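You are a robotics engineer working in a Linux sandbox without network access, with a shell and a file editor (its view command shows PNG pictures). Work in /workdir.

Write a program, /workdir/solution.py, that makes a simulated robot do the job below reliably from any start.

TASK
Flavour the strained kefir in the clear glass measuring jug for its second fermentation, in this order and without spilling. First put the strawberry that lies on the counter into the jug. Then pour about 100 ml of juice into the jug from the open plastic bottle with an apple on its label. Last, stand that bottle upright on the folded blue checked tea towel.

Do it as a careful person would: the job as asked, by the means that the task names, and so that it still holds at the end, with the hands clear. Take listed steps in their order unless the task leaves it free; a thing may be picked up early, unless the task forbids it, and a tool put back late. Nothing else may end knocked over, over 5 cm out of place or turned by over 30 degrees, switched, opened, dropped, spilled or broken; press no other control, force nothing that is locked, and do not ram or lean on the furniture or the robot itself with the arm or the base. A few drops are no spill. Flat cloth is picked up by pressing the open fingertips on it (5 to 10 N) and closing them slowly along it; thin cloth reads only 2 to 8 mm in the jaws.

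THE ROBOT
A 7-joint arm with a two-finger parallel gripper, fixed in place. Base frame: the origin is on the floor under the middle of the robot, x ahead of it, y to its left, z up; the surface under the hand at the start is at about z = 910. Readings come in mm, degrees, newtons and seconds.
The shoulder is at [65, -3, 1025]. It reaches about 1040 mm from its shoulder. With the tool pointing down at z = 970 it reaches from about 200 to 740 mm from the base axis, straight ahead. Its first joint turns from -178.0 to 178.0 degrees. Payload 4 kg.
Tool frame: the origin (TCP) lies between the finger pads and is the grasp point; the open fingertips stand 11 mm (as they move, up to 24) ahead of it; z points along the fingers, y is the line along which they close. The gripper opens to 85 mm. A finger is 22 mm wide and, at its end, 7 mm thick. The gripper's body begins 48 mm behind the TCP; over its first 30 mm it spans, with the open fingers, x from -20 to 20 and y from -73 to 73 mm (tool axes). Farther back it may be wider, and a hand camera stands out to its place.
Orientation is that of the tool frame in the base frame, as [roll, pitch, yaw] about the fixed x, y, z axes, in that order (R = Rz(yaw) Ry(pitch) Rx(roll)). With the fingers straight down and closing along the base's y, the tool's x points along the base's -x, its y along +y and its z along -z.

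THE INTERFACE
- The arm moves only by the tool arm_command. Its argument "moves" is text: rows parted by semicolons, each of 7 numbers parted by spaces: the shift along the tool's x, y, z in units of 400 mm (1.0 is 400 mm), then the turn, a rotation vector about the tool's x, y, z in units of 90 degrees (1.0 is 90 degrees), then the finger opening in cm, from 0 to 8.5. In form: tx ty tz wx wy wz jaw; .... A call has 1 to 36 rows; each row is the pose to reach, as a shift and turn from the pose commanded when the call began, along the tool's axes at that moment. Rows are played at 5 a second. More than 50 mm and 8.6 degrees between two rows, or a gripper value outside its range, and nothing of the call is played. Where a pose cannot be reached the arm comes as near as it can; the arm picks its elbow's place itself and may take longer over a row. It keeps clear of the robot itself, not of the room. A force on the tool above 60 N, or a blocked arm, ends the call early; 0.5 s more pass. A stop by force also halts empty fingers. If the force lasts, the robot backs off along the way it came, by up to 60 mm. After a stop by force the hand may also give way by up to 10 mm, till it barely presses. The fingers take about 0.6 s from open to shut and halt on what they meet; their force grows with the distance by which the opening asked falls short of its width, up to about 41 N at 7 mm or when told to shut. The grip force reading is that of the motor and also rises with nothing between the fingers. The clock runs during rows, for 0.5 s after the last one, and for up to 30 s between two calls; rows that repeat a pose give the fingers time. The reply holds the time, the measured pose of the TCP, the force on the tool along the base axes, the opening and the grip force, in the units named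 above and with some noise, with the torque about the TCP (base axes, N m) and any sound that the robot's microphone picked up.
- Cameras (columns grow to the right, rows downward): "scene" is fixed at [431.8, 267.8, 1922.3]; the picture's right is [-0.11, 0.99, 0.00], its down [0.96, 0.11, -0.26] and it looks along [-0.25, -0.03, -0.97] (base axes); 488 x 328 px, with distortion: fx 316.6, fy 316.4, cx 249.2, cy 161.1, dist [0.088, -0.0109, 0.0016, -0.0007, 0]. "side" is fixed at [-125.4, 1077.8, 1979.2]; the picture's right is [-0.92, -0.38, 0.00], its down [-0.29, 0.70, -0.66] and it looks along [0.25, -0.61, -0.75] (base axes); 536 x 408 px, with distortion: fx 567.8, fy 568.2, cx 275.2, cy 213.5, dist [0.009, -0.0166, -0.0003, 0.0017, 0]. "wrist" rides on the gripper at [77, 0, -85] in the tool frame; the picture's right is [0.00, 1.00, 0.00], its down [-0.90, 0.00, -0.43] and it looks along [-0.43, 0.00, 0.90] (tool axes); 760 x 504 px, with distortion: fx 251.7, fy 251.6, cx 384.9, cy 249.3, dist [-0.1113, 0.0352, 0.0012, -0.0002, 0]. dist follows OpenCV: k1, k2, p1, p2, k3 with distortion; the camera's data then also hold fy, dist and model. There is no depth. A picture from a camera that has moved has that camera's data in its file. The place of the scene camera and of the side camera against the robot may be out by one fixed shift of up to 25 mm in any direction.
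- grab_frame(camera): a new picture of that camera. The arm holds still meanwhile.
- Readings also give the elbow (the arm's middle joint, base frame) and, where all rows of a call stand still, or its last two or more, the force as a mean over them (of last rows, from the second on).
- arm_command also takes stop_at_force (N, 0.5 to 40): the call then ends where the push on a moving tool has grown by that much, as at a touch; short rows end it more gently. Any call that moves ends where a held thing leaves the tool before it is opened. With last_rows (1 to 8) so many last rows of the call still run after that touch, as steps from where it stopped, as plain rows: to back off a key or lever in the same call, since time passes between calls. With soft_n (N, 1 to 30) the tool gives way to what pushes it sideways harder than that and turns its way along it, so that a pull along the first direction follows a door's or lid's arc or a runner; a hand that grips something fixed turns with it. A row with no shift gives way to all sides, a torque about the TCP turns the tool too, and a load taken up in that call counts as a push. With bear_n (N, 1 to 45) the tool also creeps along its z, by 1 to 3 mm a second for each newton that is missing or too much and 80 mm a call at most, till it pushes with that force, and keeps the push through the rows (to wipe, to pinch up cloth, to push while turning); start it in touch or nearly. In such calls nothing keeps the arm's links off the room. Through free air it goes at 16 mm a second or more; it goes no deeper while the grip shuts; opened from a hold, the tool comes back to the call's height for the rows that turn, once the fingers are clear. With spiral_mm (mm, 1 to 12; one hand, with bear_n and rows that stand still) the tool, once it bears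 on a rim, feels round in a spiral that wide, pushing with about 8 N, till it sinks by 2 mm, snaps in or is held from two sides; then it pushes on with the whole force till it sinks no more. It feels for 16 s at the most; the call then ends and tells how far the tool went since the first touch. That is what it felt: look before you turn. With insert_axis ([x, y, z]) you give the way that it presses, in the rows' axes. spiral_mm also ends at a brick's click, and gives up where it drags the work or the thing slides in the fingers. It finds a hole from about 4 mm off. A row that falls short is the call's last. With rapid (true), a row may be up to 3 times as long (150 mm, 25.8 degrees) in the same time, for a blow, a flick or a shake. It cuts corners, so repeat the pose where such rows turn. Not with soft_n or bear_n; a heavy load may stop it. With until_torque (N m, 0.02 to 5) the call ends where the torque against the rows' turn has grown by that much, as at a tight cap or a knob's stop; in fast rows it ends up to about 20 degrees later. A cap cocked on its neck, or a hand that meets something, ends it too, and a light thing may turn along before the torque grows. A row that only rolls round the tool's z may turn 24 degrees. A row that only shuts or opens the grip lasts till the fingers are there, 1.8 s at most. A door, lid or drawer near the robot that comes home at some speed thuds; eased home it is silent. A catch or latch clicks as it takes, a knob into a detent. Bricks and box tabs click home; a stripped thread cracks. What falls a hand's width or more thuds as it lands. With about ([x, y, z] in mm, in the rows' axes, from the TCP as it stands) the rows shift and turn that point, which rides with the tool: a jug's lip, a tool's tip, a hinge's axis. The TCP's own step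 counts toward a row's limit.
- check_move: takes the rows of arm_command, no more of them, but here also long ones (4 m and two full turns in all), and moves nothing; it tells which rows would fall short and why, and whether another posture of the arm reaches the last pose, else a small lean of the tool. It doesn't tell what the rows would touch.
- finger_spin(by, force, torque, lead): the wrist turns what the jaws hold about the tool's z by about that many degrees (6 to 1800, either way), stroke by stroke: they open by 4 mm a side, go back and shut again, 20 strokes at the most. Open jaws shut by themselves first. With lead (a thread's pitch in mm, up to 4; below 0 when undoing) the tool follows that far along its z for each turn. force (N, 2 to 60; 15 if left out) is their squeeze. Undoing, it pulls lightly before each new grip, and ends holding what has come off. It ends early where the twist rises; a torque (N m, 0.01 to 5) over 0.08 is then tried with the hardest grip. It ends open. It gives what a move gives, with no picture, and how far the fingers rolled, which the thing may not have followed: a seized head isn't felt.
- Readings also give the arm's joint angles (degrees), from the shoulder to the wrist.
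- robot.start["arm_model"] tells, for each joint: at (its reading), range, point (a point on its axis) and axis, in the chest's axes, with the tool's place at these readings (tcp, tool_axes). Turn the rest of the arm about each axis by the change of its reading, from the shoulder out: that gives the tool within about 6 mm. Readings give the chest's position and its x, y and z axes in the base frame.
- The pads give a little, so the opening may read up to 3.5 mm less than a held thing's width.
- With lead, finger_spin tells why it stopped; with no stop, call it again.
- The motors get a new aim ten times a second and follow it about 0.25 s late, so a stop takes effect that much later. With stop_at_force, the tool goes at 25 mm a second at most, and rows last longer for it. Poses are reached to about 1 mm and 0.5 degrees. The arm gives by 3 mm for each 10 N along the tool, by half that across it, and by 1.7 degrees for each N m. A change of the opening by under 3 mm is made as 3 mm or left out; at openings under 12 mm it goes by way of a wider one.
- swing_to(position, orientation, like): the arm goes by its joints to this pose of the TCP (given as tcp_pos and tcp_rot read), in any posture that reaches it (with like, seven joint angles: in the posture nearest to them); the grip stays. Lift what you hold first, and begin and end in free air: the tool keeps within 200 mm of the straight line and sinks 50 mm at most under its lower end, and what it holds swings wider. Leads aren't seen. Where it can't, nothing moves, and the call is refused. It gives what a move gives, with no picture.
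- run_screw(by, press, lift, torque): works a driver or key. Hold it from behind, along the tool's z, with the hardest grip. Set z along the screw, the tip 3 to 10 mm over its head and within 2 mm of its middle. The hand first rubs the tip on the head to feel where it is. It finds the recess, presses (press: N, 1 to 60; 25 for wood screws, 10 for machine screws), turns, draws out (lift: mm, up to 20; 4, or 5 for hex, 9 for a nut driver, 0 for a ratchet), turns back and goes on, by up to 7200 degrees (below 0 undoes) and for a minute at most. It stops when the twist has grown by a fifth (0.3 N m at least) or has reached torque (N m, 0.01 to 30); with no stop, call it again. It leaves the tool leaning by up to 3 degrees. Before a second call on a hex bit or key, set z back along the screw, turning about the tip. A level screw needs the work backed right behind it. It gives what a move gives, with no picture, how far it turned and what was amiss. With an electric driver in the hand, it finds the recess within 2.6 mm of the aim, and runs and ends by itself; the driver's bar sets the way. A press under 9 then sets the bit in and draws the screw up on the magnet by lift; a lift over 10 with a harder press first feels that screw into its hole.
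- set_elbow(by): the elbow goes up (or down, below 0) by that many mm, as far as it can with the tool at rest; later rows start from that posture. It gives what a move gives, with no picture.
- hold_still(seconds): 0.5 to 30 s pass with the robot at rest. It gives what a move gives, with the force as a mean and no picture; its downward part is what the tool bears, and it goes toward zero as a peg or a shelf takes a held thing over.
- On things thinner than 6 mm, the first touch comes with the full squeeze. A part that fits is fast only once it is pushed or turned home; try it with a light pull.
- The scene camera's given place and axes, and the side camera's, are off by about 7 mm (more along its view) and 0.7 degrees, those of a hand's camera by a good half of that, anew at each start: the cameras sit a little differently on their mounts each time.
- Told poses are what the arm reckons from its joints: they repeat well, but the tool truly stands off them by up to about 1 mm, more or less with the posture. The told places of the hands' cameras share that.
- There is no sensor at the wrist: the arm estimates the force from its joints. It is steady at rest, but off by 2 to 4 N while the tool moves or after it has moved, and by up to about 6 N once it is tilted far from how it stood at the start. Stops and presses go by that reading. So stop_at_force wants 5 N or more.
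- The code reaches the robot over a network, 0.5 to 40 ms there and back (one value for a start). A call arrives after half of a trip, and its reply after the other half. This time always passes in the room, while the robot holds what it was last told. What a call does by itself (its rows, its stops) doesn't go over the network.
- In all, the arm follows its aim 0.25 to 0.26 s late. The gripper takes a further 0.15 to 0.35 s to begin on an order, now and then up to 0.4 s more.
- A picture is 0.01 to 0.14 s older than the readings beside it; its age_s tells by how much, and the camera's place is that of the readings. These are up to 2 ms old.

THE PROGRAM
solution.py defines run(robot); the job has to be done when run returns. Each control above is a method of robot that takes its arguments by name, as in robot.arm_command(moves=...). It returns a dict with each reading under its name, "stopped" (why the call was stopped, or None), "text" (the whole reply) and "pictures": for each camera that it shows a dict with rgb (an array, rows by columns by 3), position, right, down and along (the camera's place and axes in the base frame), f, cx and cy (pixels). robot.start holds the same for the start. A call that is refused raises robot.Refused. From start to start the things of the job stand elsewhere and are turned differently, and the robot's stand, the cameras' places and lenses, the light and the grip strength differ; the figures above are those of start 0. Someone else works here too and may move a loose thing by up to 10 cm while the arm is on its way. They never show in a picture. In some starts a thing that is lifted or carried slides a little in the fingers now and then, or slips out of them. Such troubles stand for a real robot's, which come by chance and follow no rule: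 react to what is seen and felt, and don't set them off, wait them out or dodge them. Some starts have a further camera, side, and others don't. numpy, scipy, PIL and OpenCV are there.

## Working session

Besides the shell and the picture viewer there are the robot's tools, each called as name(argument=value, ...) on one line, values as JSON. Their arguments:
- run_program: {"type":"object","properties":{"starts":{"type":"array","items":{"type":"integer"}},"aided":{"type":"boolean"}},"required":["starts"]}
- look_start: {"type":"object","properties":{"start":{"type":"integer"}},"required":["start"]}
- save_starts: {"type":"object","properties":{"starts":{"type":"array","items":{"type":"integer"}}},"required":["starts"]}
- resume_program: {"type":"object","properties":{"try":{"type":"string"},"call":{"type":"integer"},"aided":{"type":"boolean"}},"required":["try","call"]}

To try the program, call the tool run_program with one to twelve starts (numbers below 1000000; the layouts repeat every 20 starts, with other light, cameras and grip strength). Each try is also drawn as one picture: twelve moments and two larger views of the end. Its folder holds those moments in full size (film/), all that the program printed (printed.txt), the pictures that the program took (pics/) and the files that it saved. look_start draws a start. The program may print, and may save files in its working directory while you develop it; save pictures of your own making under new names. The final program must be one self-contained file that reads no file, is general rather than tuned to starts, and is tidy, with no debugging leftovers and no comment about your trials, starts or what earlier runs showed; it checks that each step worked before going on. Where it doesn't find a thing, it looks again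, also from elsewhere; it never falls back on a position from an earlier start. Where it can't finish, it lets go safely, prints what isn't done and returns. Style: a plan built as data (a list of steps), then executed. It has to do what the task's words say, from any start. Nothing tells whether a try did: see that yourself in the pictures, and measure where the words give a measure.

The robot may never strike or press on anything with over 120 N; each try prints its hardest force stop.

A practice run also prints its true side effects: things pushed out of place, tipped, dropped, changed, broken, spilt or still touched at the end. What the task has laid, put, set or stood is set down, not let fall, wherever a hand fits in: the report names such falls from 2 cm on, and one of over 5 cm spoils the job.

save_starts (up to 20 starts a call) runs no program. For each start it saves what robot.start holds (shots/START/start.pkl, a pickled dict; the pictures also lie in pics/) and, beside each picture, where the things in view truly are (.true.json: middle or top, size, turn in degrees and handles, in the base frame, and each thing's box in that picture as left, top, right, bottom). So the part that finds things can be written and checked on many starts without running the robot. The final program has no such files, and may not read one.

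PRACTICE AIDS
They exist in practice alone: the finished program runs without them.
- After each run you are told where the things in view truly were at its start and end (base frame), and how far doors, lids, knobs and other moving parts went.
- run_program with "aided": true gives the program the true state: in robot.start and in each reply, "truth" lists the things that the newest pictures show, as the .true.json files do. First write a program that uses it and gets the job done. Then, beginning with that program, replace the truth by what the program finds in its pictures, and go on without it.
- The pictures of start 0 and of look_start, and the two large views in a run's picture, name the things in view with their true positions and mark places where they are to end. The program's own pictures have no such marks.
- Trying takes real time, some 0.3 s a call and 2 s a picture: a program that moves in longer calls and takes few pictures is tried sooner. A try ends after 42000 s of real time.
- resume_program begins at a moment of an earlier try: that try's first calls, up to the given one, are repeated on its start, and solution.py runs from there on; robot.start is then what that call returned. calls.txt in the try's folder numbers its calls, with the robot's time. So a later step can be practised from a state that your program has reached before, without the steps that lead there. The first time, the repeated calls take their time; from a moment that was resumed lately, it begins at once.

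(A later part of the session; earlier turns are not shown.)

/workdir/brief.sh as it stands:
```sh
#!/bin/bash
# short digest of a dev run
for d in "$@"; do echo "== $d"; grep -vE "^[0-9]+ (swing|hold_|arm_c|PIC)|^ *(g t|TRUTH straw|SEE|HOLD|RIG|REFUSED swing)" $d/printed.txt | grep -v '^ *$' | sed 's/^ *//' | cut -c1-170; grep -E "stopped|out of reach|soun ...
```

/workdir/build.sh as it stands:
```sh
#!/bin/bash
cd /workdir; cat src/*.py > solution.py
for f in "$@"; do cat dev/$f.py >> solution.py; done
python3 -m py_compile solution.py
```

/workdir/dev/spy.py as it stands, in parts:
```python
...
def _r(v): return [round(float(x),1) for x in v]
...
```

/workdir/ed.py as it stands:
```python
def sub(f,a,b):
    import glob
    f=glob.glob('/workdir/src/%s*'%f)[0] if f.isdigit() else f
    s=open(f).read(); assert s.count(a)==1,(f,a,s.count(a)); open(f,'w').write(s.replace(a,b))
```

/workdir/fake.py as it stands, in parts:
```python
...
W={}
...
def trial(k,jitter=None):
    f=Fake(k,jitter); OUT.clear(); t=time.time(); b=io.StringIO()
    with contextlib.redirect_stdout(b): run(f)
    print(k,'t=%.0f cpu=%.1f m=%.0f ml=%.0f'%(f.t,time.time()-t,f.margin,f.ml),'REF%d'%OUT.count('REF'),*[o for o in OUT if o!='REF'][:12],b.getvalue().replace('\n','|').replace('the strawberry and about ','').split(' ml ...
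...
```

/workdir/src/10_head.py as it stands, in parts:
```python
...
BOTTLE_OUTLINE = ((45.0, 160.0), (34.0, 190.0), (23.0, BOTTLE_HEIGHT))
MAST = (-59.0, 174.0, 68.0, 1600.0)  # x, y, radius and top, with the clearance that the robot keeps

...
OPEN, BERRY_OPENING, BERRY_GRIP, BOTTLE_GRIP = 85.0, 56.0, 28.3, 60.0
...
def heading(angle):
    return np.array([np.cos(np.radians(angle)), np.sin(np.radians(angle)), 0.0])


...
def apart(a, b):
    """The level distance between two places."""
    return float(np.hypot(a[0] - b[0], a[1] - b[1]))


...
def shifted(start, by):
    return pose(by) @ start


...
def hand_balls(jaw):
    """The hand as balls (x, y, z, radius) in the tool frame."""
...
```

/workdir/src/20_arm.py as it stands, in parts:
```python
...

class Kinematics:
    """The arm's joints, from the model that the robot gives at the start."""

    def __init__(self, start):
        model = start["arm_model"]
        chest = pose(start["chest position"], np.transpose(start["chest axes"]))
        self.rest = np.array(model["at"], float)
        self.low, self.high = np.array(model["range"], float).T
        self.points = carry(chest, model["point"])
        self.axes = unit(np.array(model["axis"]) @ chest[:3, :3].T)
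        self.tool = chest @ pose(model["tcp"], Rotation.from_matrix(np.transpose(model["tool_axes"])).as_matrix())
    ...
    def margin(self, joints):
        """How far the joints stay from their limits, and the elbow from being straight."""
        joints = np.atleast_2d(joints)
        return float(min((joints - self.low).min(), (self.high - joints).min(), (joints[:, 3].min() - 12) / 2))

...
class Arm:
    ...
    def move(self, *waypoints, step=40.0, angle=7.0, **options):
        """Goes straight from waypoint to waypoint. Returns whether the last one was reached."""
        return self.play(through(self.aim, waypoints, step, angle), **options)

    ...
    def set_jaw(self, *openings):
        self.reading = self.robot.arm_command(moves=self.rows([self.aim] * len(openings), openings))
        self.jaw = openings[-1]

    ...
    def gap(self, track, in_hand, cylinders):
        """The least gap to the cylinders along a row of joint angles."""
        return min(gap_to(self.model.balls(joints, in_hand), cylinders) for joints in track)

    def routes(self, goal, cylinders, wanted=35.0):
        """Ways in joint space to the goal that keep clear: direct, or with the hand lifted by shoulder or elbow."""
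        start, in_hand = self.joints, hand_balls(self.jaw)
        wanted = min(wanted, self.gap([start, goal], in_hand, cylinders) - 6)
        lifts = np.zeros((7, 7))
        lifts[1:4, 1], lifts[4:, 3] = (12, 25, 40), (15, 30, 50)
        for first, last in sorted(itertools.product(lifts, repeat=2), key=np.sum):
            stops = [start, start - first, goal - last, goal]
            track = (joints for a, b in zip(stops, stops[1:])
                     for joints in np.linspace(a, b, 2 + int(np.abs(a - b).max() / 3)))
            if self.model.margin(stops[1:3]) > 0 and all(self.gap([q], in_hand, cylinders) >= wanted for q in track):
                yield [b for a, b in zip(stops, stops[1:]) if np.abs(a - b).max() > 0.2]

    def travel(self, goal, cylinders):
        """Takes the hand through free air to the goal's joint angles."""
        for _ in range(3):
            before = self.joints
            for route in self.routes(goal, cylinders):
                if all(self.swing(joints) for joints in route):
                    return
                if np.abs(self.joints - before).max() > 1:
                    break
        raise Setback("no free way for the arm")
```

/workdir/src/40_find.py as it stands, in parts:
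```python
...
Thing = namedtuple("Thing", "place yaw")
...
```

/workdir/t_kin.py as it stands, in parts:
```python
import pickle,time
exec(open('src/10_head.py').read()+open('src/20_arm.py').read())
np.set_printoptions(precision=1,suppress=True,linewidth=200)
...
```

```bash
cd /workdir && python3 - <<'E'
from ed import sub
sub('10','MAST = (-59.0, 174.0, 68.0, 1600.0)','MAST = (-59.0, 174.0, 62.0, 1600.0)')
s=open('src/20_arm.py').read()
a=s.index('    def routes'); b=s.index('    def travel')
s=s[:a]+'''    def routes(self, goal, cylinders):
        """Ways in joint space to the goal that keep clear: direct, or with the hand lifted by shoulder and elbow."""
        start, in_hand = self.joints, hand_balls(self.jaw)
        at_ends = self.gap([start, goal], in_hand, cylinders) - 6
        lifts = [np.array([0, -shoulder, 0, -elbow, 0, 0, 0]) for shoulder, elbow in LIFTS]
        for wanted in (35, 15):
            for first, last in sorted(itertools.product(lifts, repeat=2), key=lambda pair: np.abs(pair).sum()):
                stops = [start, start + first, goal + last, goal]
                track = (joints for a, b in zip(stops, stops[1:])
                         for joints in np.linspace(a, b, 2 + int(np.abs(a - b).max() / 3)))
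                gaps = (self.gap([joints], in_hand, cylinders) for joints in track)
                if self.model.margin(stops[1:3]) > 0 and all(gap >= min(wanted, at_ends) for gap in gaps):
                    yield [b for a, b in zip(stops, stops[1:]) if np.abs(a - b).max() > 0.2]

'''+s[b:]
s=s.replace('''the arm

class Kinematics''','''the arm

# Ways to lift the hand on a journey: how far the shoulder leans back, and how far the elbow opens.
LIFTS = ((0, 0), (12, 0), (25, 0), (40, 0), (0, 15), (0, 30), (0, 50), (-10, 30), (-10, 60))


class Kinematics''')
open('src/20_arm.py','w').write(s)
E
cat > tmp/j1.py <<'E'
import sys; sys.path.insert(0,'/workdir')
from fake import *
R={'strawberry':22,'jug':85,'bottle':45,'towel':105}
def make(seed):
    rng=np.random.default_rng(seed)
    def jitter(W):
        name=['strawberry','jug','bottle','bottle','towel'][seed%5]
        for _ in range(200):
            p=W[name].place+rng.uniform(50,100)*heading(rng.uniform(0,360))
            if all(apart(p,W[o].place)>R[o]+R[name]+15 for o in R if o!=name) and 330<apart(p,(60,0))<760: break
        W[name]=Thing(p,rng.uniform(0,360)); print('  ',name,p[:2],'r',round(apart(p,(60,0))),end=' | ')
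    return jitter
for seed in range(int(sys.argv[1]),int(sys.argv[2])): trial((seed//5)%20,make(seed))
E
python3 fake.py | cut -c1-190; (python3 tmp/j1.py 0 50 > tmp/j_a.txt & python3 tmp/j1.py 50 100 > tmp/j_b.txt; wait); grep -h "Trying\|SHORT" tmp/j_a.txt tmp/j_b.txt | cut -c1-330
```

```text
0 t=138 cpu=2.9 m=16 ml=107 REF0 straw 2(36) straw 9(78) jug 2(96) bottl 22(18) bottl 10(14) pour 6(7) down 15(11) bottl 0(6) down 16(11) Done: 99
1 t=134 cpu=3.4 m=16 ml=105 REF0 straw 10(36) straw 2(89) jug 1(99) bottl 11(28) bottl 22(14) pour 8(8) down 4(18) bottl 0(8) down 5(17) Done: 99
2 t=129 cpu=3.2 m=13 ml=109 REF0 straw 3(33) straw 2(174) jug 2(83) bottl 11(25) bottl 14(8) pour 6(16) down 8(17) bottl 0(5) down 9(9) Done: 100
3 t=125 cpu=3.1 m=14 ml=107 REF0 straw 2(29) straw 24(51) jug 1(99) bottl 3(27) bottl 4(18) pour 7(10) down 14(9) bottl 0(6) down 16(9) Done: 99
4 t=131 cpu=3.2 m=10 ml=105 REF0 straw 2(39) straw 1(124) jug 1(74) bottl 10(27) bottl 21(12) pour 6(16) down 9(12) bottl 0(8) down 6(12) Done: 98
5 t=130 cpu=2.9 m=13 ml=109 REF0 straw 1(40) straw 3(137) jug 1(93) bottl 11(27) bottl 15(12) pour 7(14) down 29(11) bottl 9(3) down 12(11) Done: 100
6 t=134 cpu=2.7 m=12 ml=108 REF0 straw 2(38) straw 20(54) jug 1(99) bottl 12(26) bottl 7(14) pour 6(7) down 11(11) bottl 0(6) down 13(11) Done: 100
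7 t=138 cpu=3.2 m=17 ml=105 REF0 straw 2(40) straw 1(142) jug 1(83) bottl 13(29) bottl 11(18) pour 6(17) down 5(14) bottl 0(7) down 5(14) Done: 98
8 t=126 cpu=2.9 m=14 ml=111 REF0 straw 47(20) straw 68(5) jug 1(94) bottl 11(24) bottl 6(16) pour 6(11) down 5(18) bottl 0(6) down 6(11) Done: 99
9 t=129 cpu=3.0 m=16 ml=106 REF0 straw 31(23) straw 75(5) jug 2(73) bottl 3(27) bottl 46(6) pour 6(18) down 4(12) bottl 0(10) down 5(17) Done: 99
10 t=128 cpu=3.4 m=12 ml=106 REF1 straw 2(36) straw 22(89) jug 17(23) bottl 5(26) bottl 4(17) pour 5(18) down 4(16) bottl 0(7) down 5(15) Done: 99
11 t=126 cpu=3.2 m=15 ml=109 REF0 straw 31(25) straw 54(4) jug 1(88) bottl 11(24) bottl 21(12) pour 7(15) down 9(19) bottl 5(9) down 5(16) Done: 99
12 t=137 cpu=3.4 m=10 ml=107 REF0 straw 3(36) straw 1(144) jug 6(70) bottl 11(27) bottl 6(18) pour 5(16) down 4(13) bottl 0(8) down 5(13) Done: 99
13 t=131 cpu=3.4 m=17 ml=105 REF0 straw 1(34) straw 2(146) jug 4(69) bottl 12(27) bottl 6(18) pour 5(11) down 6(8) bottl 0(7) down 7(8) Done: 99
14 t=118 cpu=3.1 m=17 ml=110 REF0 straw 2(40) straw 5(111) jug 1(81) bottl 3(27) bottl 6(9) pour 6(16) down 11(8) bottl 3(6) down 5(8) Done: 99
15 t=142 cpu=3.4 m=10 ml=107 REF0 straw 11(32) straw 3(100) jug 17(23) bottl 13(25) bottl 35(8) pour 11(11) down 5(12) bottl 0(8) down 6(12) Done: 99
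16 t=127 cpu=2.8 m=4 ml=107 REF0 straw 3(30) straw 2(118) jug 1(85) bottl 12(27) bottl 80(2) pour 7(15) down 5(12) bottl 0(7) down 6(12) Done: 100
17 t=124 cpu=3.0 m=5 ml=109 REF0 straw 2(42) straw 2(157) jug 1(92) bottl 3(27) bottl 5(18) pour 6(10) down 33(2) bottl 0(5) down 34(2) Done: 99
18 t=125 cpu=3.5 m=9 ml=107 REF0 straw 2(30) straw 40(21) jug 14(28) bottl 3(27) bottl 6(18) pour 5(18) down 5(13) bottl 0(6) down 6(13) Done: 99
19 t=123 cpu=2.8 m=12 ml=108 REF0 straw 10(40) straw 34(34) jug 1(91) bottl 15(29) bottl 9(14) pour 6(10) down 9(12) bottl 0(6) down 11(12) Done: 100
```

```bash
cd /workdir && cat tmp/j_a.txt tmp/j_b.txt | grep -c Done; cat tmp/j_a.txt tmp/j_b.txt | awk '{for(i=1;i<=NF;i++) if($i~/^m=/){split($i,a,"="); if(a[2]<6) print}}' | cut -c1-210; cat tmp/j_a.txt tmp/j_b.txt | grep -v REF0 | cut -c1-200 | head; ./build.sh spy
```

```text
100
   jug [318. 289.] r 387 | 3 t=125 cpu=3.0 m=0 ml=107 REF0 straw 2(29) straw 24(51) jug 1(103) bottl 3(27) bottl 4(18) pour 7(6) down 45(2) bottl 7(5) down 46(2) Done: 99
   bottle [ 366. -397.] r 501 | 8 t=127 cpu=3.6 m=4 ml=110 REF0 straw 20(25) straw 13(74) jug 1(94) bottl 10(26) bottl 46(2) pour 23(10) down 19(23) bottl 13(8) down 11(23) Done: 99
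   jug [544. 513.] r 705 | 10 t=126 cpu=3.4 m=4 ml=106 REF1 straw 2(36) straw 22(89) jug 20(11) bottl 5(26) bottl 4(18) pour 5(16) down 4(16) bottl 0(7) down 5(15) Done: 99
   strawberry [372. 279.] r 419 | 16 t=127 cpu=2.6 m=4 ml=107 REF0 straw 3(38) straw 68(15) jug 1(85) bottl 12(27) bottl 80(2) pour 7(15) down 5(12) bottl 0(7) down 6(12) Done: 100
   jug [525. 357.] r 586 | 16 t=125 cpu=3.1 m=4 ml=105 REF0 straw 3(30) straw 1(147) jug 6(69) bottl 12(27) bottl 43(2) pour 7(18) down 5(12) bottl 0(7) down 6(12) Done: 99
   towel [215. 440.] r 466 | 16 t=127 cpu=2.9 m=4 ml=107 REF0 straw 3(30) straw 2(118) jug 1(85) bottl 12(27) bottl 80(2) pour 7(15) down 5(14) bottl 0(8) down 6(14) Done: 100
   strawberry [479.  86.] r 427 | 17 t=122 cpu=3.0 m=5 ml=109 REF0 straw 2(40) straw 1(156) jug 1(92) bottl 3(27) bottl 5(18) pour 6(10) down 33(2) bottl 0(5) down 34(2) Done: 99
   bottle [716.  19.] r 657 | 17 t=124 cpu=3.1 m=5 ml=109 REF0 straw 2(42) straw 2(161) jug 1(92) bottl 3(27) bottl 3(18) pour 8(11) down 33(2) bottl 0(5) down 34(2) Done: 99
   bottle [683.  38.] r 624 | 17 t=125 cpu=2.9 m=5 ml=109 REF0 straw 2(42) straw 2(160) jug 1(92) bottl 3(27) bottl 5(18) pour 6(10) down 33(2) bottl 0(5) down 34(2) Done: 99
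   strawberry [631.  18.] r 571 | 10 t=125 cpu=3.6 m=12 ml=106 REF1 straw 1(35) straw 2(118) jug 17(23) bottl 5(26) bottl 4(17) pour 5(18) down 4(16) bottl 0(7) down 5(15) Done: 99
   jug [544. 513.] r 705 | 10 t=126 cpu=3.4 m=4 ml=106 REF1 straw 2(36) straw 22(89) jug 20(11) bottl 5(26) bottl 4(18) pour 5(16) down 4(16) bottl 0(7) down 5(15) Done: 99
   bottle [528. 179.] r 501 | 10 t=129 cpu=3.1 m=12 ml=105 REF1 straw 19(30) straw 16(27) jug 17(23) bottl 17(25) bottl 21(9) pour 5(11) down 4(17) bottl 0(7) down 5(16) Done: 98
   bottle [661. 188.] r 629 | 10 t=122 cpu=3.3 m=12 ml=107 REF1 straw 2(40) straw 11(95) jug 17(23) bottl 2(27) bottl 9(13) pour 5(18) down 4(16) bottl 0(7) down 5(15) Done: 100
   towel [142. 552.] r 558 | 10 t=128 cpu=3.4 m=12 ml=106 REF1 straw 2(36) straw 22(89) jug 17(23) bottl 5(26) bottl 4(17) pour 5(18) down 4(15) bottl 0(6) down 5(14) Done: 99
```

run_program(starts=[13,36,56,33,37,31], aided=true)

```text
start 13: the program ran to its end; ended at 171 s after 108 calls; force stops 0; side effects: none; picture: runs/028_start13/film.png
truly, at the start (base frame, mm): strawberry middle [606.0, -8.0, 925.0], turned 120.0 degrees; glass measuring jug middle [314.0, 517.0, 958.0], turned 166.0 degrees; apple juice bottle middle [575.0, 185.0, 1026.0], turned -115.0 degrees; folded tea towel middle [94.0, 633.0, 918.0], turned 152.0 degrees
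truly, at the end (base frame, mm): strawberry middle [300.0, 516.0, 958.0], turned -87.0 degrees; glass measuring jug middle [314.0, 517.0, 958.0], turned 166.0 degrees; apple juice bottle middle [94.0, 631.0, 1043.0], turned -65.0 degrees; folded tea towel middle [94.0, 633.0, 918.0], turned 152.0 degrees; kitchen scale tare button middle [210.0, 776.0, 929.0], slid to -0.0 (shut 0.0, open 2.0); small glass bowl middle [361.0, 742.0, 939.0], turned -45.0 degrees
truly, parts that move: right unit drawer slides from 0 (shut) to 475 (open) mm: 0 at the start, 0 to 0 on the way, 0 at the end; right middle cupboard door turns from 0 (shut) to 108 (open) degrees: 0 at the start, 0 to 0 on the way, 0 at the end; kitchen scale tare button slides from 0 (shut) to 2 (open) mm: -0 at the start, -0 to -0 on the way, -0 at the end; dial turns from 0 (shut) to 355 (open) degrees: 0 at the start, 0 to 0 on the way, 0 at the end; top left unit drawer slides from 0 (shut) to 475 (open) mm: 0 at the start, 0 to 0 on the way, 0 at the end; kettle switch turns from 0 (shut) to 14 (open) degrees: 0 at the start, 0 to 0 on the way, 0 at the end; second left unit drawer slides from 0 (shut) to 475 (open) mm: 0 at the start, 0 to 0 on the way, 0 at the end

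start 36: the program ran to its end; ended at 162 s after 108 calls; force stops 0; side effects: none; picture: runs/028_start36/film.png
truly, at the start (base frame, mm): strawberry middle [316.0, 248.0, 925.0], turned -147.0 degrees; glass measuring jug middle [519.0, 298.0, 958.0], turned 44.0 degrees; apple juice bottle middle [561.0, 125.0, 1026.0], turned -62.0 degrees; folded tea towel middle [232.0, 359.0, 918.0], turned -32.0 degrees
truly, at the end (base frame, mm): strawberry middle [490.0, 311.0, 961.0], turned -138.0 degrees; glass measuring jug middle [519.0, 298.0, 958.0], turned 44.0 degrees; apple juice bottle middle [230.0, 364.0, 1043.0], turned 26.0 degrees; folded tea towel middle [232.0, 359.0, 918.0], turned -32.0 degrees
truly, parts that move: left middle cupboard door turns from 0 (shut) to 108 (open) degrees: 0 at the start, 0 to 0 on the way, 0 at the end; kitchen scale tare button slides from 0 (shut) to 2 (open) mm: -0 at the start, -0 to -0 on the way, -0 at the end

start 56: the program ran to its end; ended at 163 s after 105 calls; force stops 0; side effects: none; picture: runs/028_start56/film.png
truly, at the start (base frame, mm): strawberry middle [316.0, 248.0, 925.0], turned -147.0 degrees; glass measuring jug middle [519.0, 298.0, 958.0], turned 44.0 degrees; apple juice bottle middle [561.0, 125.0, 1026.0], turned -62.0 degrees; folded tea towel middle [232.0, 359.0, 918.0], turned -32.0 degrees
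truly, at the end (base frame, mm): strawberry middle [485.0, 301.0, 962.0], turned -145.0 degrees; glass measuring jug middle [519.0, 298.0, 958.0], turned 44.0 degrees; apple juice bottle middle [234.0, 360.0, 1043.0], turned 27.0 degrees; folded tea towel middle [232.0, 359.0, 918.0], turned -32.0 degrees
truly, parts that move: left middle cupboard door turns from 0 (shut) to 108 (open) degrees: 0 at the start, 0 to 0 on the way, 0 at the end; kitchen scale tare button slides from 0 (shut) to 2 (open) mm: -0 at the start, -0 to -0 on the way, -0 at the end

start 33: the program ran to its end; ended at 160 s after 103 calls; force stops 0; side effects: none; picture: runs/028_start33/film.png
truly, at the start (base frame, mm): strawberry middle [606.0, -8.0, 925.0], turned 120.0 degrees; glass measuring jug middle [314.0, 517.0, 958.0], turned 166.0 degrees; apple juice bottle middle [575.0, 185.0, 1026.0], turned -115.0 degrees; folded tea towel middle [94.0, 633.0, 918.0], turned 152.0 degrees
truly, at the end (base frame, mm): strawberry middle [313.0, 530.0, 958.0], turned -139.0 degrees; glass measuring jug middle [314.0, 517.0, 958.0], turned 166.0 degrees; apple juice bottle middle [95.0, 630.0, 1043.0], turned -69.0 degrees; folded tea towel middle [94.0, 633.0, 918.0], turned 152.0 degrees; kitchen scale tare button middle [209.0, 776.0, 929.0], slid to -0.0 (shut 0.0, open 2.0); small glass bowl middle [360.0, 743.0, 939.0], turned -45.0 degrees; kitchen scale middle [226.0, 877.0, 919.0], turned -42.0 degrees
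truly, parts that move: right unit drawer slides from 0 (shut) to 475 (open) mm: 0 at the start, 0 to 0 on the way, 0 at the end; kitchen scale tare button slides from 0 (shut) to 2 (open) mm: -0 at the start, -0 to -0 on the way, -0 at the end; dial turns from 0 (shut) to 355 (open) degrees: 0 at the start, 0 to 0 on the way, 0 at the end; kettle switch turns from 0 (shut) to 14 (open) degrees: 0 at the start, 0 to 0 on the way, 0 at the end

start 37: the program ran to its end; ended at 144 s after 94 calls; force stops 0; side effects: none; picture: runs/028_start37/film.png
truly, at the start (base frame, mm): strawberry middle [530.0, 77.0, 925.0], turned 61.0 degrees; glass measuring jug middle [413.0, 348.0, 958.0], turned 14.0 degrees; apple juice bottle middle [700.0, 96.0, 1026.0], turned 74.0 degrees; folded tea towel middle [237.0, 482.0, 918.0], turned -65.0 degrees
truly, at the end (base frame, mm): strawberry middle [401.0, 365.0, 959.0], turned 144.0 degrees; glass measuring jug middle [413.0, 348.0, 958.0], turned 14.0 degrees; apple juice bottle middle [236.0, 482.0, 1043.0], turned 98.0 degrees; folded tea towel middle [237.0, 482.0, 918.0], turned -65.0 degrees; small glass bowl middle [360.0, 743.0, 939.0], turned -45.0 degrees
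truly, parts that move: right middle cupboard door turns from 0 (shut) to 108 (open) degrees: 0 at the start, 0 to 0 on the way, 0 at the end; right unit drawer slides from 0 (shut) to 475 (open) mm: 0 at the start, 0 to 0 on the way, 0 at the end

start 31: the program ran to its end; ended at 156 s after 104 calls; force stops 0; side effects: none; picture: runs/028_start31/film.png
truly, at the start (base frame, mm): strawberry middle [599.0, -288.0, 925.0], turned -27.0 degrees; glass measuring jug middle [574.0, -76.0, 958.0], turned -83.0 degrees; apple juice bottle middle [506.0, -325.0, 1026.0], turned 169.0 degrees; folded tea towel middle [454.0, 331.0, 918.0], turned -89.0 degrees
truly, at the end (base frame, mm): strawberry middle [580.0, -35.0, 960.0], turned 0.0 degrees; glass measuring jug middle [574.0, -76.0, 958.0], turned -83.0 degrees; apple juice bottle middle [456.0, 334.0, 1043.0], turned -102.0 degrees; folded tea towel middle [454.0, 331.0, 918.0], turned -89.0 degrees; small glass bowl middle [730.0, 320.0, 939.0], turned -90.0 degrees; kitchen scale tare button middle [647.0, 451.0, 929.0], slid to -0.0 (shut 0.0, open 2.0)
truly, parts that move: kitchen scale tare button slides from 0 (shut) to 2 (open) mm: -0 at the start, -0 to -0 on the way, -0 at the end; dial turns from 0 (shut) to 355 (open) degrees: 0 at the start, 0 to 0 on the way, 0 at the end
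```

```bash
cd /workdir && ./brief.sh runs/028_* | cut -c1-130; grep -h "poured\|HOLD" runs/028_start{13,36,56}/printed.txt | cut -c1-100
```

```text
== runs/028_start13
GAUGE 99.8 first 660 tilt 79.2 Stance(azimuth=77.27826772694263, side=1)
Done: the strawberry and about 100 ml of juice are in the jug, and the bottle stands on the towel.
CPU 16.700353632000002
98 arm_c set_down/stand_bottle/_run_code t 148.6 [94.9, 628.4, 1030.8] F [0.1, -0.1, -4.0] w 66.4 25.5 stopped in row 13: the forc
== runs/028_start31
GAUGE 101.9 first 638 tilt 80.1 Stance(azimuth=37.91977038380589, side=-1)
Done: the strawberry and about 102 ml of juice are in the jug, and the bottle stands on the towel.
CPU 16.648146744
100 arm_c set_down/stand_bottle/_run_code t 148.8 [453.8, 316.7, 1031.0] F [-0.9, 0.5, -4.2] w 67.7 26.1 stopped in row 14: the fo
== runs/028_start33
GAUGE 100.0 first 662 tilt 79.1 Stance(azimuth=77.07996476630555, side=1)
Done: the strawberry and about 100 ml of juice are in the jug, and the bottle stands on the towel.
CPU 16.648811918
99 arm_c set_down/stand_bottle/_run_code t 153.0 [95.7, 628.4, 1015.1] F [-3.3, -1.9, -6.9] w 68.0 24.1 stopped in row 15: the for
== runs/028_start36
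GAUGE 99.2 first 591 tilt 81.5 Stance(azimuth=62.62570428360886, side=1)
Done: the strawberry and about 99 ml of juice are in the jug, and the bottle stands on the towel.
CPU 16.496504819
104 arm_c set_down/stand_bottle/_run_code t 154.3 [239.7, 348.4, 1030.4] F [-2.0, -0.5, -4.3] w 67.5 18.6 stopped in row 17: the f
== runs/028_start37
GAUGE 99.8 first 562 tilt 82.2 Stance(azimuth=75.66366375502365, side=1)
Done: the strawberry and about 100 ml of juice are in the jug, and the bottle stands on the towel.
CPU 16.137202192999997
90 arm_c set_down/stand_bottle/_run_code t 137.2 [236.3, 477.1, 1030.3] F [1.0, 2.8, -2.9] w 65.9 38.0 stopped in row 16: the forc
== runs/028_start56
GAUGE 99.2 first 474 tilt 85.1 Stance(azimuth=62.68288318338831, side=1)
Done: the strawberry and about 99 ml of juice are in the jug, and the bottle stands on the towel.
CPU 16.009141234
99 arm_c set_down/stand_bottle/_run_code t 155.8 [239.6, 349.9, 1025.4] F [-0.6, -0.2, 0.0] w 66.3 27.5 stopped in row 18: the for
   HOLD [-86.8, -0.4, 17.0] level None None err [1.6, 0.1, 0.5] tilt 0 0
   HOLD [-86.0, -0.4, 16.8] level None None err [2.3, -0.3, -0.9] tilt 0 0
   HOLD [-86.0, -0.4, 16.8] level None None err [2.6, 0.3, -0.8] tilt 46 46
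   HOLD [-86.3, -0.4, 16.9] level 125.2 564 err [1.8, -0.1, 0.1] tilt 0 0
   HOLD [-86.3, -0.4, 16.9] level 125.2 564 err [1.0, 0.0, -6.7] tilt 46 46
   HOLD [-94.9, -0.4, 18.4] level 122.2 550 err [1.0, 0.1, -0.2] tilt 0 1
   HOLD [-97.6, -0.4, 18.8] level 122.8 552 err [0.2, 0.3, 0.0] tilt 0 1
   HOLD [-75.0, 0.3, 48.6] level None None err [2.3, 0.4, -0.6] tilt 0 0
   HOLD [-75.0, 0.3, 48.6] level None None err [1.5, 0.7, -0.2] tilt 0 0
   HOLD [-75.0, 0.3, 48.6] level None None err [2.0, 0.7, 0.4] tilt 46 46
   HOLD [-74.8, 0.3, 48.5] level 111.0 498 err [2.9, 0.8, -0.5] tilt 0 1
   HOLD [-74.8, 0.3, 48.5] level 111.0 498 err [2.2, 0.6, -2.8] tilt 46 46
   HOLD [-91.2, 0.4, 56.5] level None None err [1.0, 0.3, 8.8] tilt 0 4
   HOLD [-87.8, 0.4, 54.8] level 109.8 492 err [1.0, 0.8, 0.7] tilt 0 3
   HOLD [-73.1, -0.1, 48.2] level 109.2 490 err [-0.5, 0.6, -1.9] tilt 0 0
   HOLD [-72.9, -0.1, 48.1] level 109.2 490 err [-0.3, -0.5, -1.9] tilt 0 0
   HOLD [-72.9, -0.1, 48.1] level 109.2 490 err [-0.8, 0.3, -7.8] tilt 46 46
   HOLD [-78.3, -0.1, 50.7] level 86.5 385 err [-0.6, -0.2, -1.4] tilt 0 0
   HOLD [-78.3, -0.1, 50.7] level 86.5 385 err [-0.0, 0.1, -1.2] tilt 46 46
   HOLD [-91.6, -0.2, 57.1] level None None err [-0.6, 0.6, 8.8] tilt 0 0
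   HOLD [-91.6, -0.2, 57.1] level None None err [-0.8, -0.4, 8.5] tilt 0 0
```

```bash
cd /workdir && python3 - <<'E'
from ed import sub
sub('45','if far and near and abs(far - near) > 7:','if far and near and abs(far - near) > 7 and far - juice < 18:')
E
cat > dev/fault.py <<'E'

# ---- fault injection (dev only)
_rng=np.random.default_rng(int(time.time()*1000)%100000); _done=set()
def _shift(job,name,key):
    if key in _done or name not in job.things: return
    _done.add(key); t=job.things[name]; R={'strawberry':22,'jug':85,'bottle':45,'towel':105}
    for _ in range(300):
        p=t.place+_rng.uniform(55,100)*heading(_rng.uniform(0,360))
        if all(apart(p,o.place)>R[k]+R[name]+25 for k,o in job.things.items() if k!=name and not (k=='strawberry' and job.berry_in_jug)) and 380<apart(p,(60,0))<720: break
    job.things[name]=Thing(p,t.yaw+_rng.uniform(-25,25)); print('FAULT',key,_r(p-t.place))
def _before(cls,fn,g):
    f=getattr(cls,fn)
    def w(self,*a,**k):
        g(self,*a,**k); return f(self,*a,**k)
    setattr(cls,fn,w)
_before(Job,'berry_grasp',lambda j:_shift(j,'strawberry','berry'))
_before(Job,'berry_release',lambda j:_shift(j,'jug','jug1'))
_before(Job,'bottle_grasp',lambda j:_shift(j,'bottle','bottle'))
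_before(Job,'pour',lambda j:_shift(j,'jug','jug2'))
_before(Job,'stand_bottle',lambda j:_shift(j,'towel','towel'))
def _drop(job):
    if job.carried=='strawberry' and 'drop' not in _done:
        _done.add('drop'); a=job.arm; a.move(shifted(a.aim,[15,10,_rng.uniform(40,90)])); print('FAULT drop')
        a.set_jaw(45); a.set_jaw(BERRY_GRIP)
_before(Job,'leave',_drop)
E
./build.sh spy fault
```

```text
(no output)
```

run_program(starts=[22,24,26,27], aided=true)

```text
start 22: the program ran to its end; ended at 192 s after 138 calls; force stops 0; side effects: juice tipped; spilled 457 ml or g; something was spilt; picture: runs/029_start22/film.png
truly, at the start (base frame, mm): strawberry middle [381.0, -1.0, 925.0], turned 106.0 degrees; glass measuring jug middle [610.0, -92.0, 958.0], turned -66.0 degrees; apple juice bottle middle [513.0, -448.0, 1026.0], turned 41.0 degrees; folded tea towel middle [439.0, 194.0, 918.0], turned -116.0 degrees
truly, at the end (base frame, mm): strawberry middle [609.0, -84.0, 941.0], turned 172.0 degrees; glass measuring jug middle [610.0, -92.0, 958.0], turned -66.0 degrees; apple juice bottle middle [391.0, -372.0, 947.0], turned 74.0 degrees; folded tea towel middle [439.0, 194.0, 918.0], turned -116.0 degrees
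truly, parts that move: kitchen scale tare button slides from 0 (shut) to 2 (open) mm: -0 at the start, -0 to -0 on the way, -0 at the end

start 24: the program ran to its end; ended at 115 s after 91 calls; force stops 0; side effects: strawberry on the floor; picture: runs/029_start24/film.png
truly, at the start (base frame, mm): strawberry middle [541.0, -33.0, 925.0], turned -160.0 degrees; glass measuring jug middle [515.0, 359.0, 958.0], turned 80.0 degrees; apple juice bottle middle [610.0, 106.0, 1026.0], turned -57.0 degrees; folded tea towel middle [227.0, 393.0, 918.0], turned -35.0 degrees
truly, at the end (base frame, mm): strawberry middle [263.0, -84.0, 15.0], turned -3.0 degrees; glass measuring jug middle [515.0, 359.0, 958.0], turned 80.0 degrees; apple juice bottle middle [610.0, 106.0, 1026.0], turned -57.0 degrees; folded tea towel middle [227.0, 393.0, 918.0], turned -35.0 degrees
truly, parts that move: right middle cupboard door turns from 0 (shut) to 108 (open) degrees: 0 at the start, 0 to 0 on the way, 0 at the end

start 26: the program ran to its end; ended at 212 s after 146 calls; force stops 0; side effects: none; picture: runs/029_start26/film.png
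truly, at the start (base frame, mm): strawberry middle [432.0, 28.0, 925.0], turned -162.0 degrees; glass measuring jug middle [448.0, 227.0, 958.0], turned 130.0 degrees; apple juice bottle middle [525.0, -32.0, 1026.0], turned 146.0 degrees; folded tea towel middle [185.0, 465.0, 918.0], turned 6.0 degrees
truly, at the end (base frame, mm): strawberry middle [434.0, 204.0, 960.0], turned -167.0 degrees; glass measuring jug middle [448.0, 227.0, 958.0], turned 130.0 degrees; apple juice bottle middle [190.0, 463.0, 1043.0], turned -159.0 degrees; folded tea towel middle [185.0, 466.0, 918.0], turned 6.0 degrees; small glass bowl middle [290.0, 672.0, 939.0], turned -45.0 degrees; kitchen scale tare button middle [139.0, 705.0, 929.0], slid to -0.0 (shut 0.0, open 2.0); white plastic strainer middle [495.0, 628.0, 919.0], turned -45.0 degrees
truly, parts that move: right middle cupboard door turns from 0 (shut) to 108 (open) degrees: 0 at the start, 0 to 0 on the way, 0 at the end; kitchen scale tare button slides from 0 (shut) to 2 (open) mm: -0 at the start, -0 to -0 on the way, -0 at the end; top left unit drawer slides from 0 (shut) to 475 (open) mm: 0 at the start, 0 to 0 on the way, 0 at the end

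start 27: the program ran to its end; ended at 244 s after 157 calls; force stops 0; side effects: none; picture: runs/029_start27/film.png
truly, at the start (base frame, mm): strawberry middle [466.0, 84.0, 925.0], turned 24.0 degrees; glass measuring jug middle [431.0, 422.0, 958.0], turned 56.0 degrees; apple juice bottle middle [590.0, 1.0, 1026.0], turned -55.0 degrees; folded tea towel middle [113.0, 515.0, 918.0], turned -131.0 degrees
truly, at the end (base frame, mm): strawberry middle [440.0, 425.0, 962.0], turned -87.0 degrees; glass measuring jug middle [431.0, 422.0, 958.0], turned 56.0 degrees; apple juice bottle middle [118.0, 515.0, 1043.0], turned 122.0 degrees; folded tea towel middle [113.0, 515.0, 918.0], turned -131.0 degrees; small glass bowl middle [325.0, 707.0, 939.0], turned -45.0 degrees; kitchen scale tare button middle [174.0, 741.0, 929.0], slid to -0.0 (shut 0.0, open 2.0)
truly, parts that move: right middle cupboard door turns from 0 (shut) to 108 (open) degrees: 0 at the start, 0 to 0 on the way, 0 at the end; kitchen scale tare button slides from 0 (shut) to 2 (open) mm: -0 at the start, -0 to -0 on the way, -0 at the end; right unit drawer slides from 0 (shut) to 475 (open) mm: 0 at the start, 0 to 0 on the way, 0 at the end; top left unit drawer slides from 0 (shut) to 475 (open) mm: 0 at the start, 0 to 0 on the way, 0 at the end; dial turns from 0 (shut) to 355 (open) degrees: 0 at the start, 0 to 0 on the way, 0 at the end
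```

```bash
cd /workdir; ./brief.sh runs/029_* | cut -c1-150; grep -n -A70 "FAULT bottle" runs/029_start22/printed.txt | sed -E 's/ q \[[^]]*\]//; s/_run_code//; s/_run_module_as_main//' | cut -c1-170
```

```text
== runs/029_start22
FAULT berry [71.0, -9.8, 0.0]
Trying to pick up the strawberry: the strawberry did not show at its place.
FAULT drop
Trying to pick up the strawberry: the strawberry has slipped out of the fingers.
FAULT jug1 [-57.2, -14.4, 0.0]
Trying to put the strawberry into the jug: the jug did not show at its place.
FAULT bottle [91.5, 17.0, 0.0]
TRUTH apple juice bottle [513.0, -448.0, 1026.0] -> [516.0, -451.0, 1026.0] 41.0 2
Trying to pick up the bottle: the arm did not get through (stopped in row 1: the arm was blocked (hand on something outside); the commanded pose is no
TRUTH apple juice bottle [515.0, -450.0, 1027.0] -> [497.0, -452.0, 1029.0] 41.0 8
TRUTH apple juice bottle [497.0, -452.0, 1029.0] -> [480.0, -422.0, 1028.0] 44.0 20
TRUTH apple juice bottle [480.0, -422.0, 1028.0] -> [445.0, -443.0, 1025.0] 64.0 34
TRUTH apple juice bottle [445.0, -443.0, 1025.0] -> [391.0, -372.0, 947.0] 74.0 90
Trying to pick up the bottle: the bottle is no longer where it was.
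Trying to find the things: not seen: bottle.
Trying to find the things: not seen: bottle.
Trying to find the things: not seen: bottle.
Trying to find the things: not seen: bottle.
Not done: find the things; pick up the bottle; pour the juice; stand the bottle on the towel.
CPU 19.433257321000003
77 arm_c approach/take_bottle/_run_code t 115.8 [550.4, -398.2, 1148.0] F [-0.4, 6.13, 44.58] w 85.2 0.1 stops so far: 1 stopped in row 1: the arm was
Trying to pick up the bottle: the arm did not get through (stopped in row 1: the arm was blocked (hand on something outside); the commanded pose is no
== runs/029_start24
FAULT berry [-40.4, 69.0, 0.0]
Trying to pick up the strawberry: the strawberry did not show at its place.
FAULT drop
Trying to pick up the strawberry: the strawberry has slipped out of the fingers.
Trying to pick up the strawberry: the strawberry is no longer where it was.
Trying to find the things: not seen: strawberry.
Trying to find the things: not seen: strawberry.
Trying to find the things: not seen: strawberry.
Trying to find the things: not seen: strawberry.
Not done: find the things; pick up the strawberry; put the strawberry into the jug; pick up the bottle; pour the juice; stand the bottle on the towel.
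CPU 14.381586109
33 arm_c set_jaw/_drop/pick_berry t 45.4 [552.0, -24.5, 984.9] F [-0.05, -0.09, -0.06] w 28.4 0.1 heard: thud, thud
== runs/029_start26
FAULT berry [66.8, 49.6, 0.0]
Trying to pick up the strawberry: there is no way to reach the strawberry.
FAULT drop
Trying to pick up the strawberry: the strawberry has slipped out of the fingers.
FAULT jug1 [56.2, -36.9, 0.0]
Trying to put the strawberry into the jug: the jug did not show at its place.
FAULT bottle [29.5, -54.3, 0.0]
Trying to pick up the bottle: the bottle did not show at its place.
GAUGE 100.1 first 690 tilt 78.0 Stance(azimuth=58.23148718574173, side=1)
Done: the strawberry and about 100 ml of juice are in the jug, and the bottle stands on the towel.
CPU 16.860041586
140 arm_c set_down/stand_bottle/_run_code t 204.9 [191.0, 461.4, 1014.4] F [2.0, -0.3, -0.9] w 66.7 33.0 stopped in row 15: the force on the tool chan
== runs/029_start27
FAULT berry [-9.9, -56.0, 0.0]
Trying to pick up the strawberry: the strawberry did not show at its place.
FAULT drop
Trying to pick up the strawberry: the strawberry has slipped out of the fingers.
FAULT jug1 [87.3, -17.2, 0.0]
Trying to put the strawberry into the jug: the jug did not show at its place.
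FAULT bottle [-44.6, 32.2, 0.0]
Trying to pick up the bottle: the bottle did not show at its place.
GAUGE 100.1 first 662 tilt 79.1 Stance(azimuth=3.4602977396358767, side=-1)
Done: the strawberry and about 100 ml of juice are in the jug, and the bottle stands on the towel.
CPU 17.908625377
152 arm_c set_down/stand_bottle/_run_code t 237.1 [122.5, 507.9, 1015.1] F [-0.6, -1.3, -0.9] w 67.7 30.6 stopped in row 15: the force on the tool cha
103:FAULT bottle [91.5, 17.0, 0.0]
104-73 swing travel/approach/take_bottle t 108.0 [317.3, -462.9, 1061.1] F [0.7, 2.3, 1.3] w 85.2 0.0
105-74 swing travel/approach/take_bottle t 110.6 [371.4, -503.4, 1133.2] F [0.5, 1.5, 0.6] w 85.2 0.1
106-75 swing travel/approach/take_bottle t 113.3 [526.7, -375.2, 1236.1] F [0.1, 1.3, 3.5] w 85.2 0.1
107-   TRUTH apple juice bottle [513.0, -448.0, 1026.0] -> [516.0, -451.0, 1026.0] 41.0 2
108-76 swing travel/approach/take_bottle t 114.5 [549.4, -397.2, 1148.0] F [-0.4, 4.8, 46.2] w 85.5 0.3
109-77 arm_c approach/take_bottle/ t 115.8 [550.4, -398.2, 1148.0] F [-0.4, 6.13, 44.58] w 85.2 0.1 stops so far: 1 stopped in row 1: the arm was blocked (hand on somethi
110-Trying to pick up the bottle: the arm did not get through (stopped in row 1: the arm was blocked (hand on something outside); the commanded pose is now the measured o
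111-78 arm_c set_jaw/recover/ t 116.5 [550.7, -398.0, 1149.5] F [-0.86, 1.11, 8.0] w 85.2 0.1 stops so far: 1
112-79 arm_c set_jaw/take_bottle/ t 117.2 [550.7, -398.0, 1149.8] F [-0.8, 0.19, 8.85] w 85.2 0.4 stops so far: 1
113-   TRUTH apple juice bottle [515.0, -450.0, 1027.0] -> [497.0, -452.0, 1029.0] 41.0 8
114-80 swing travel/locate/take_bottle t 119.4 [522.2, -400.0, 1150.2] F [2.5, -0.1, 9.4] w 85.2 0.1 stops so far: 1
115-   TRUTH apple juice bottle [497.0, -452.0, 1029.0] -> [480.0, -422.0, 1028.0] 44.0 20
116-81 swing travel/locate/take_bottle t 121.5 [489.5, -344.3, 1145.0] F [0.1, 1.5, 11.3] w 85.2 0.2 stops so far: 1
117-82 PIC 19 locate take_bottle 
118-   SEE bottle NONE
119-   TRUTH apple juice bottle [480.0, -422.0, 1028.0] -> [445.0, -443.0, 1025.0] 64.0 34
120-83 swing travel/locate/take_bottle t 124.9 [414.6, -394.8, 1128.4] F [-9.6, 2.4, 26.3] w 86.8 1.8 stops so far: 1
121-   TRUTH apple juice bottle [445.0, -443.0, 1025.0] -> [391.0, -372.0, 947.0] 74.0 90
122-84 swing travel/locate/take_bottle t 127.8 [417.1, -404.0, 1193.2] F [1.9, 1.8, 0.8] w 85.2 0.1 stops so far: 1
123-85 PIC 20 locate take_bottle 
124-   SEE bottle NONE
125-86 swing travel/locate/take_bottle t 131.2 [438.4, -290.6, 1112.3] F [1.8, -0.4, -0.6] w 85.2 0.0 stops so far: 1
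126-87 swing travel/locate/take_bottle t 134.1 [425.8, -249.1, 1087.6] F [3.3, 1.0, 0.1] w 85.2 0.2 stops so far: 1
127-88 swing travel/locate/take_bottle t 137.0 [449.2, -248.5, 1133.3] F [0.3, 0.7, -1.1] w 85.2 0.0 stops so far: 1
128-89 swing travel/locate/take_bottle t 139.8 [518.8, -213.8, 1247.0] F [1.3, 0.1, -0.3] w 85.2 0.0 stops so far: 1
129-90 PIC 21 locate take_bottle 
130-   SEE bottle NONE
131-Trying to pick up the bottle: the bottle is no longer where it was.
132-91 arm_c set_jaw/recover/ t 140.8 [518.6, -214.3, 1247.0] F [2.02, 0.46, -0.02] w 85.2 0.0 stops so far: 1
133-92 swing travel/survey/ t 143.7 [334.8, -282.6, 1232.1] F [0.8, -1.9, 0.8] w 85.2 0.0 stops so far: 1
134-REFUSED swing_to ['travel', 'survey', ''] it found no way there; nothing moved
135-94 arm_c travel/survey t 146.6 [235.9, -251.0, 1259.1] F [1.5, -0.1, -1.4] w 85.2 0.1 stops so far: 1
136-95 PIC 22 survey  
137-96 swing travel/survey/ t 148.4 [338.2, -129.0, 1259.6] F [0.3, -0.2, -1.8] w 85.2 0.0 stops so far: 1
138-97 PIC 23 survey  
139-98 swing travel/survey/ t 150.6 [361.1, 53.4, 1259.0] F [0.7, 1.0, -0.4] w 85.2 0.0 stops so far: 1
140-99 PIC 24 survey  
141-100 swing travel/survey/ t 152.9 [275.9, 216.9, 1259.1] F [2.0, -0.7, -1.0] w 85.2 0.1 stops so far: 1
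142-101 PIC 25 survey  
143-102 swing travel/survey/ t 154.7 [174.5, 284.2, 1259.2] F [2.3, -1.1, -1.2] w 85.2 0.1 stops so far: 1
144-103 PIC 26 survey  
145-   SEE bottle NONE
146-Trying to find the things: not seen: bottle.
147-104 arm_c set_jaw/recover/ t 156.4 [174.7, 283.9, 1259.1] F [2.01, -1.09, -1.21] w 85.2 0.1 stops so far: 1
148-105 swing travel/survey/ t 159.2 [311.3, 358.4, 1304.2] F [-0.7, -1.1, -1.4] w 85.2 0.1 stops so far: 1
149-106 PIC 27 survey  
150-107 swing travel/survey/ t 161.1 [438.6, 218.2, 1304.0] F [1.0, 2.5, -0.7] w 85.2 0.0 stops so far: 1
151-108 PIC 28 survey  
152-109 swing travel/survey/ t 163.0 [495.3, 38.0, 1304.3] F [2.8, 3.4, 0.6] w 85.2 0.0 stops so far: 1
153-110 PIC 29 survey  
154-111 swing travel/survey/ t 164.8 [471.5, -149.9, 1303.9] F [2.7, 0.6, 0.0] w 85.2 0.0 stops so far: 1
155-112 PIC 30 survey  
156-113 swing travel/survey/ t 166.9 [368.9, -309.5, 1304.3] F [0.3, 1.4, -0.3] w 85.2 0.0 stops so far: 1
157-114 PIC 31 survey  
158-   SEE bottle NONE
159-Trying to find the things: not seen: bottle.
160-115 arm_c set_jaw/recover/ t 168.9 [369.2, -309.2, 1304.4] F [0.25, 1.39, -0.12] w 85.2 0.1 stops so far: 1
161-116 swing travel/survey/ t 170.6 [353.5, -245.7, 1291.9] F [2.3, 1.7, 0.8] w 85.2 0.0 stops so far: 1
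162-117 PIC 32 survey  
163-118 swing travel/survey/ t 172.9 [441.5, -39.9, 1291.9] F [1.5, -1.8, -0.7] w 85.2 0.1 stops so far: 1
164-119 PIC 33 survey  
165-120 swing travel/survey/ t 175.2 [398.0, 180.2, 1292.0] F [2.3, -1.0, 0.9] w 85.2 0.0 stops so far: 1
166-121 PIC 34 survey  
167-122 swing travel/survey/ t 177.4 [239.3, 338.4, 1291.7] F [3.2, -2.1, -1.0] w 85.2 0.1 stops so far: 1
168-123 PIC 35 survey  
169-   SEE bottle NONE
170-Trying to find the things: not seen: bottle.
171-124 arm_c set_jaw/recover/ t 179.1 [239.8, 338.2, 1291.7] F [3.18, -2.07, -0.97] w 85.2 0.0 stops so far: 1
172-125 swing travel/survey/ t 180.9 [174.9, 283.2, 1259.1] F [-0.1, 1.2, 1.0] w 85.2 0.0 stops so far: 1
173-126 PIC 36 survey  
```

```bash
cd /workdir && grep -A42 "FAULT berry" runs/029_start24/printed.txt | sed -E 's/ q \[[^]]*\]//; s/_run_code//; s/_run_module_as_main//' | cut -c1-170
```

```text
FAULT berry [-40.4, 69.0, 0.0]
15 swing travel/approach/pick_berry t 28.1 [471.4, 31.9, 1032.3] F [0.9, -1.7, -1.7] w 55.9 0.0
16 arm_c approach/pick_berry/ t 28.8 [471.4, 31.5, 1032.5] F [0.92, -1.7, -1.73] w 55.9 0.1
17 PIC 5 approach pick_berry 
   SEE strawberry [536.7, -33.3, 910.2] -143 err [-4.3, -0.3] 17
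18 swing travel/locate/approach t 30.2 [421.3, 29.1, 1070.6] F [-0.2, -0.2, -2.5] w 56.4 0.1
19 PIC 6 locate approach pick_berry
   SEE bottle [607.2, 104.9, 910.2] 36 err [-2.8, -1.1] 93
   SEE strawberry [536.1, -33.0, 910.2] -151 err [-4.9, -0.0] 9
Trying to pick up the strawberry: the strawberry did not show at its place.
20 arm_c set_jaw/pick_berry/ t 31.3 [420.8, 29.1, 1070.4] F [0.02, -0.44, -2.06] w 55.9 0.1
21 swing travel/locate/pick_berry t 32.5 [461.6, -27.6, 1069.8] F [-0.3, 0.1, -1.1] w 55.9 0.1
22 PIC 7 locate pick_berry 
   SEE bottle [607.5, 105.4, 910.2] 36 err [-2.5, -0.6] 93
   SEE strawberry [536.5, -33.4, 910.2] -154 err [-4.5, -0.4] 6
23 swing travel/approach/pick_berry t 35.8 [536.2, -33.3, 1036.9] F [-1.0, -0.5, -0.1] w 55.9 0.0
24 arm_c approach/pick_berry/ t 36.5 [536.1, -33.3, 1037.0] F [-0.9, -0.6, -0.1] w 55.9 0.0
25 PIC 8 approach pick_berry 
   SEE strawberry [537.6, -34.0, 910.2] -161 err [-3.4, -1.0] -1
26 arm_c approach/pick_berry/ t 38.1 [537.3, -34.2, 987.4] F [0.5, -0.1, -0.4] w 55.9 0.0
27 PIC 9 approach pick_berry 
   SEE strawberry [536.9, -34.6, 910.2] -160 err [-4.1, -1.6] 0
28 arm_c approach/pick_berry/ t 39.8 [536.8, -34.0, 936.9] F [-1.3, -1.0, -1.5] w 56.4 0.0
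29 arm_c set_jaw/pick_berry/ t 40.9 [536.6, -34.0, 936.6] F [-1.32, -0.62, -1.34] w 42.0 0.0
30 arm_c set_jaw/pick_berry/ t 42.2 [536.6, -34.0, 937.8] F [-1.06, -0.49, -1.09] w 31.3 6.4
31 arm_c _drop/pick_berry/ t 43.2 [552.1, -24.4, 985.7] F [0.1, -0.2, -0.1] w 31.3 6.8
FAULT drop
32 arm_c set_jaw/_drop/pick_berry t 44.3 [552.0, -24.5, 984.9] F [-0.07, -0.09, -0.09] w 45.2 0.0
33 arm_c set_jaw/_drop/pick_berry t 45.4 [552.0, -24.5, 984.9] F [-0.05, -0.09, -0.06] w 28.4 0.1 heard: thud, thud
34 arm_c leave/pick_berry/ t 47.5 [551.5, -24.2, 1085.2] F [-0.3, -0.6, -1.6] w 28.4 0.1
Trying to pick up the strawberry: the strawberry has slipped out of the fingers.
35 arm_c set_jaw/recover/ t 48.7 [551.5, -24.2, 1085.2] F [-0.14, -0.85, -1.65] w 36.4 0.0
36 arm_c set_jaw/pick_berry/ t 49.8 [551.5, -24.1, 1085.2] F [-0.15, -0.9, -1.67] w 56.4 0.1
37 swing travel/locate/pick_berry t 52.7 [475.8, -20.2, 1070.3] F [2.3, -1.8, -1.8] w 56.4 0.0
38 PIC 10 locate pick_berry 
   SEE bottle [608.2, 105.5, 910.2] 35 err [-1.8, -0.5] 92
   SEE strawberry NONE
39 swing travel/locate/pick_berry t 55.4 [472.7, -46.9, 1097.4] F [-0.1, -0.4, -1.8] w 56.4 0.1
40 swing travel/locate/pick_berry t 57.5 [473.7, -64.2, 1139.8] F [0.1, -1.6, -2.2] w 56.4 0.1
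41 PIC 11 locate pick_berry 
   SEE bottle [608.9, 105.8, 910.2] 35 err [-1.1, -0.2] 92
   SEE strawberry NONE
42 swing travel/locate/pick_berry t 60.5 [462.2, -25.4, 1143.7] F [0.3, -1.3, -1.7] w 56.4 0.0
```

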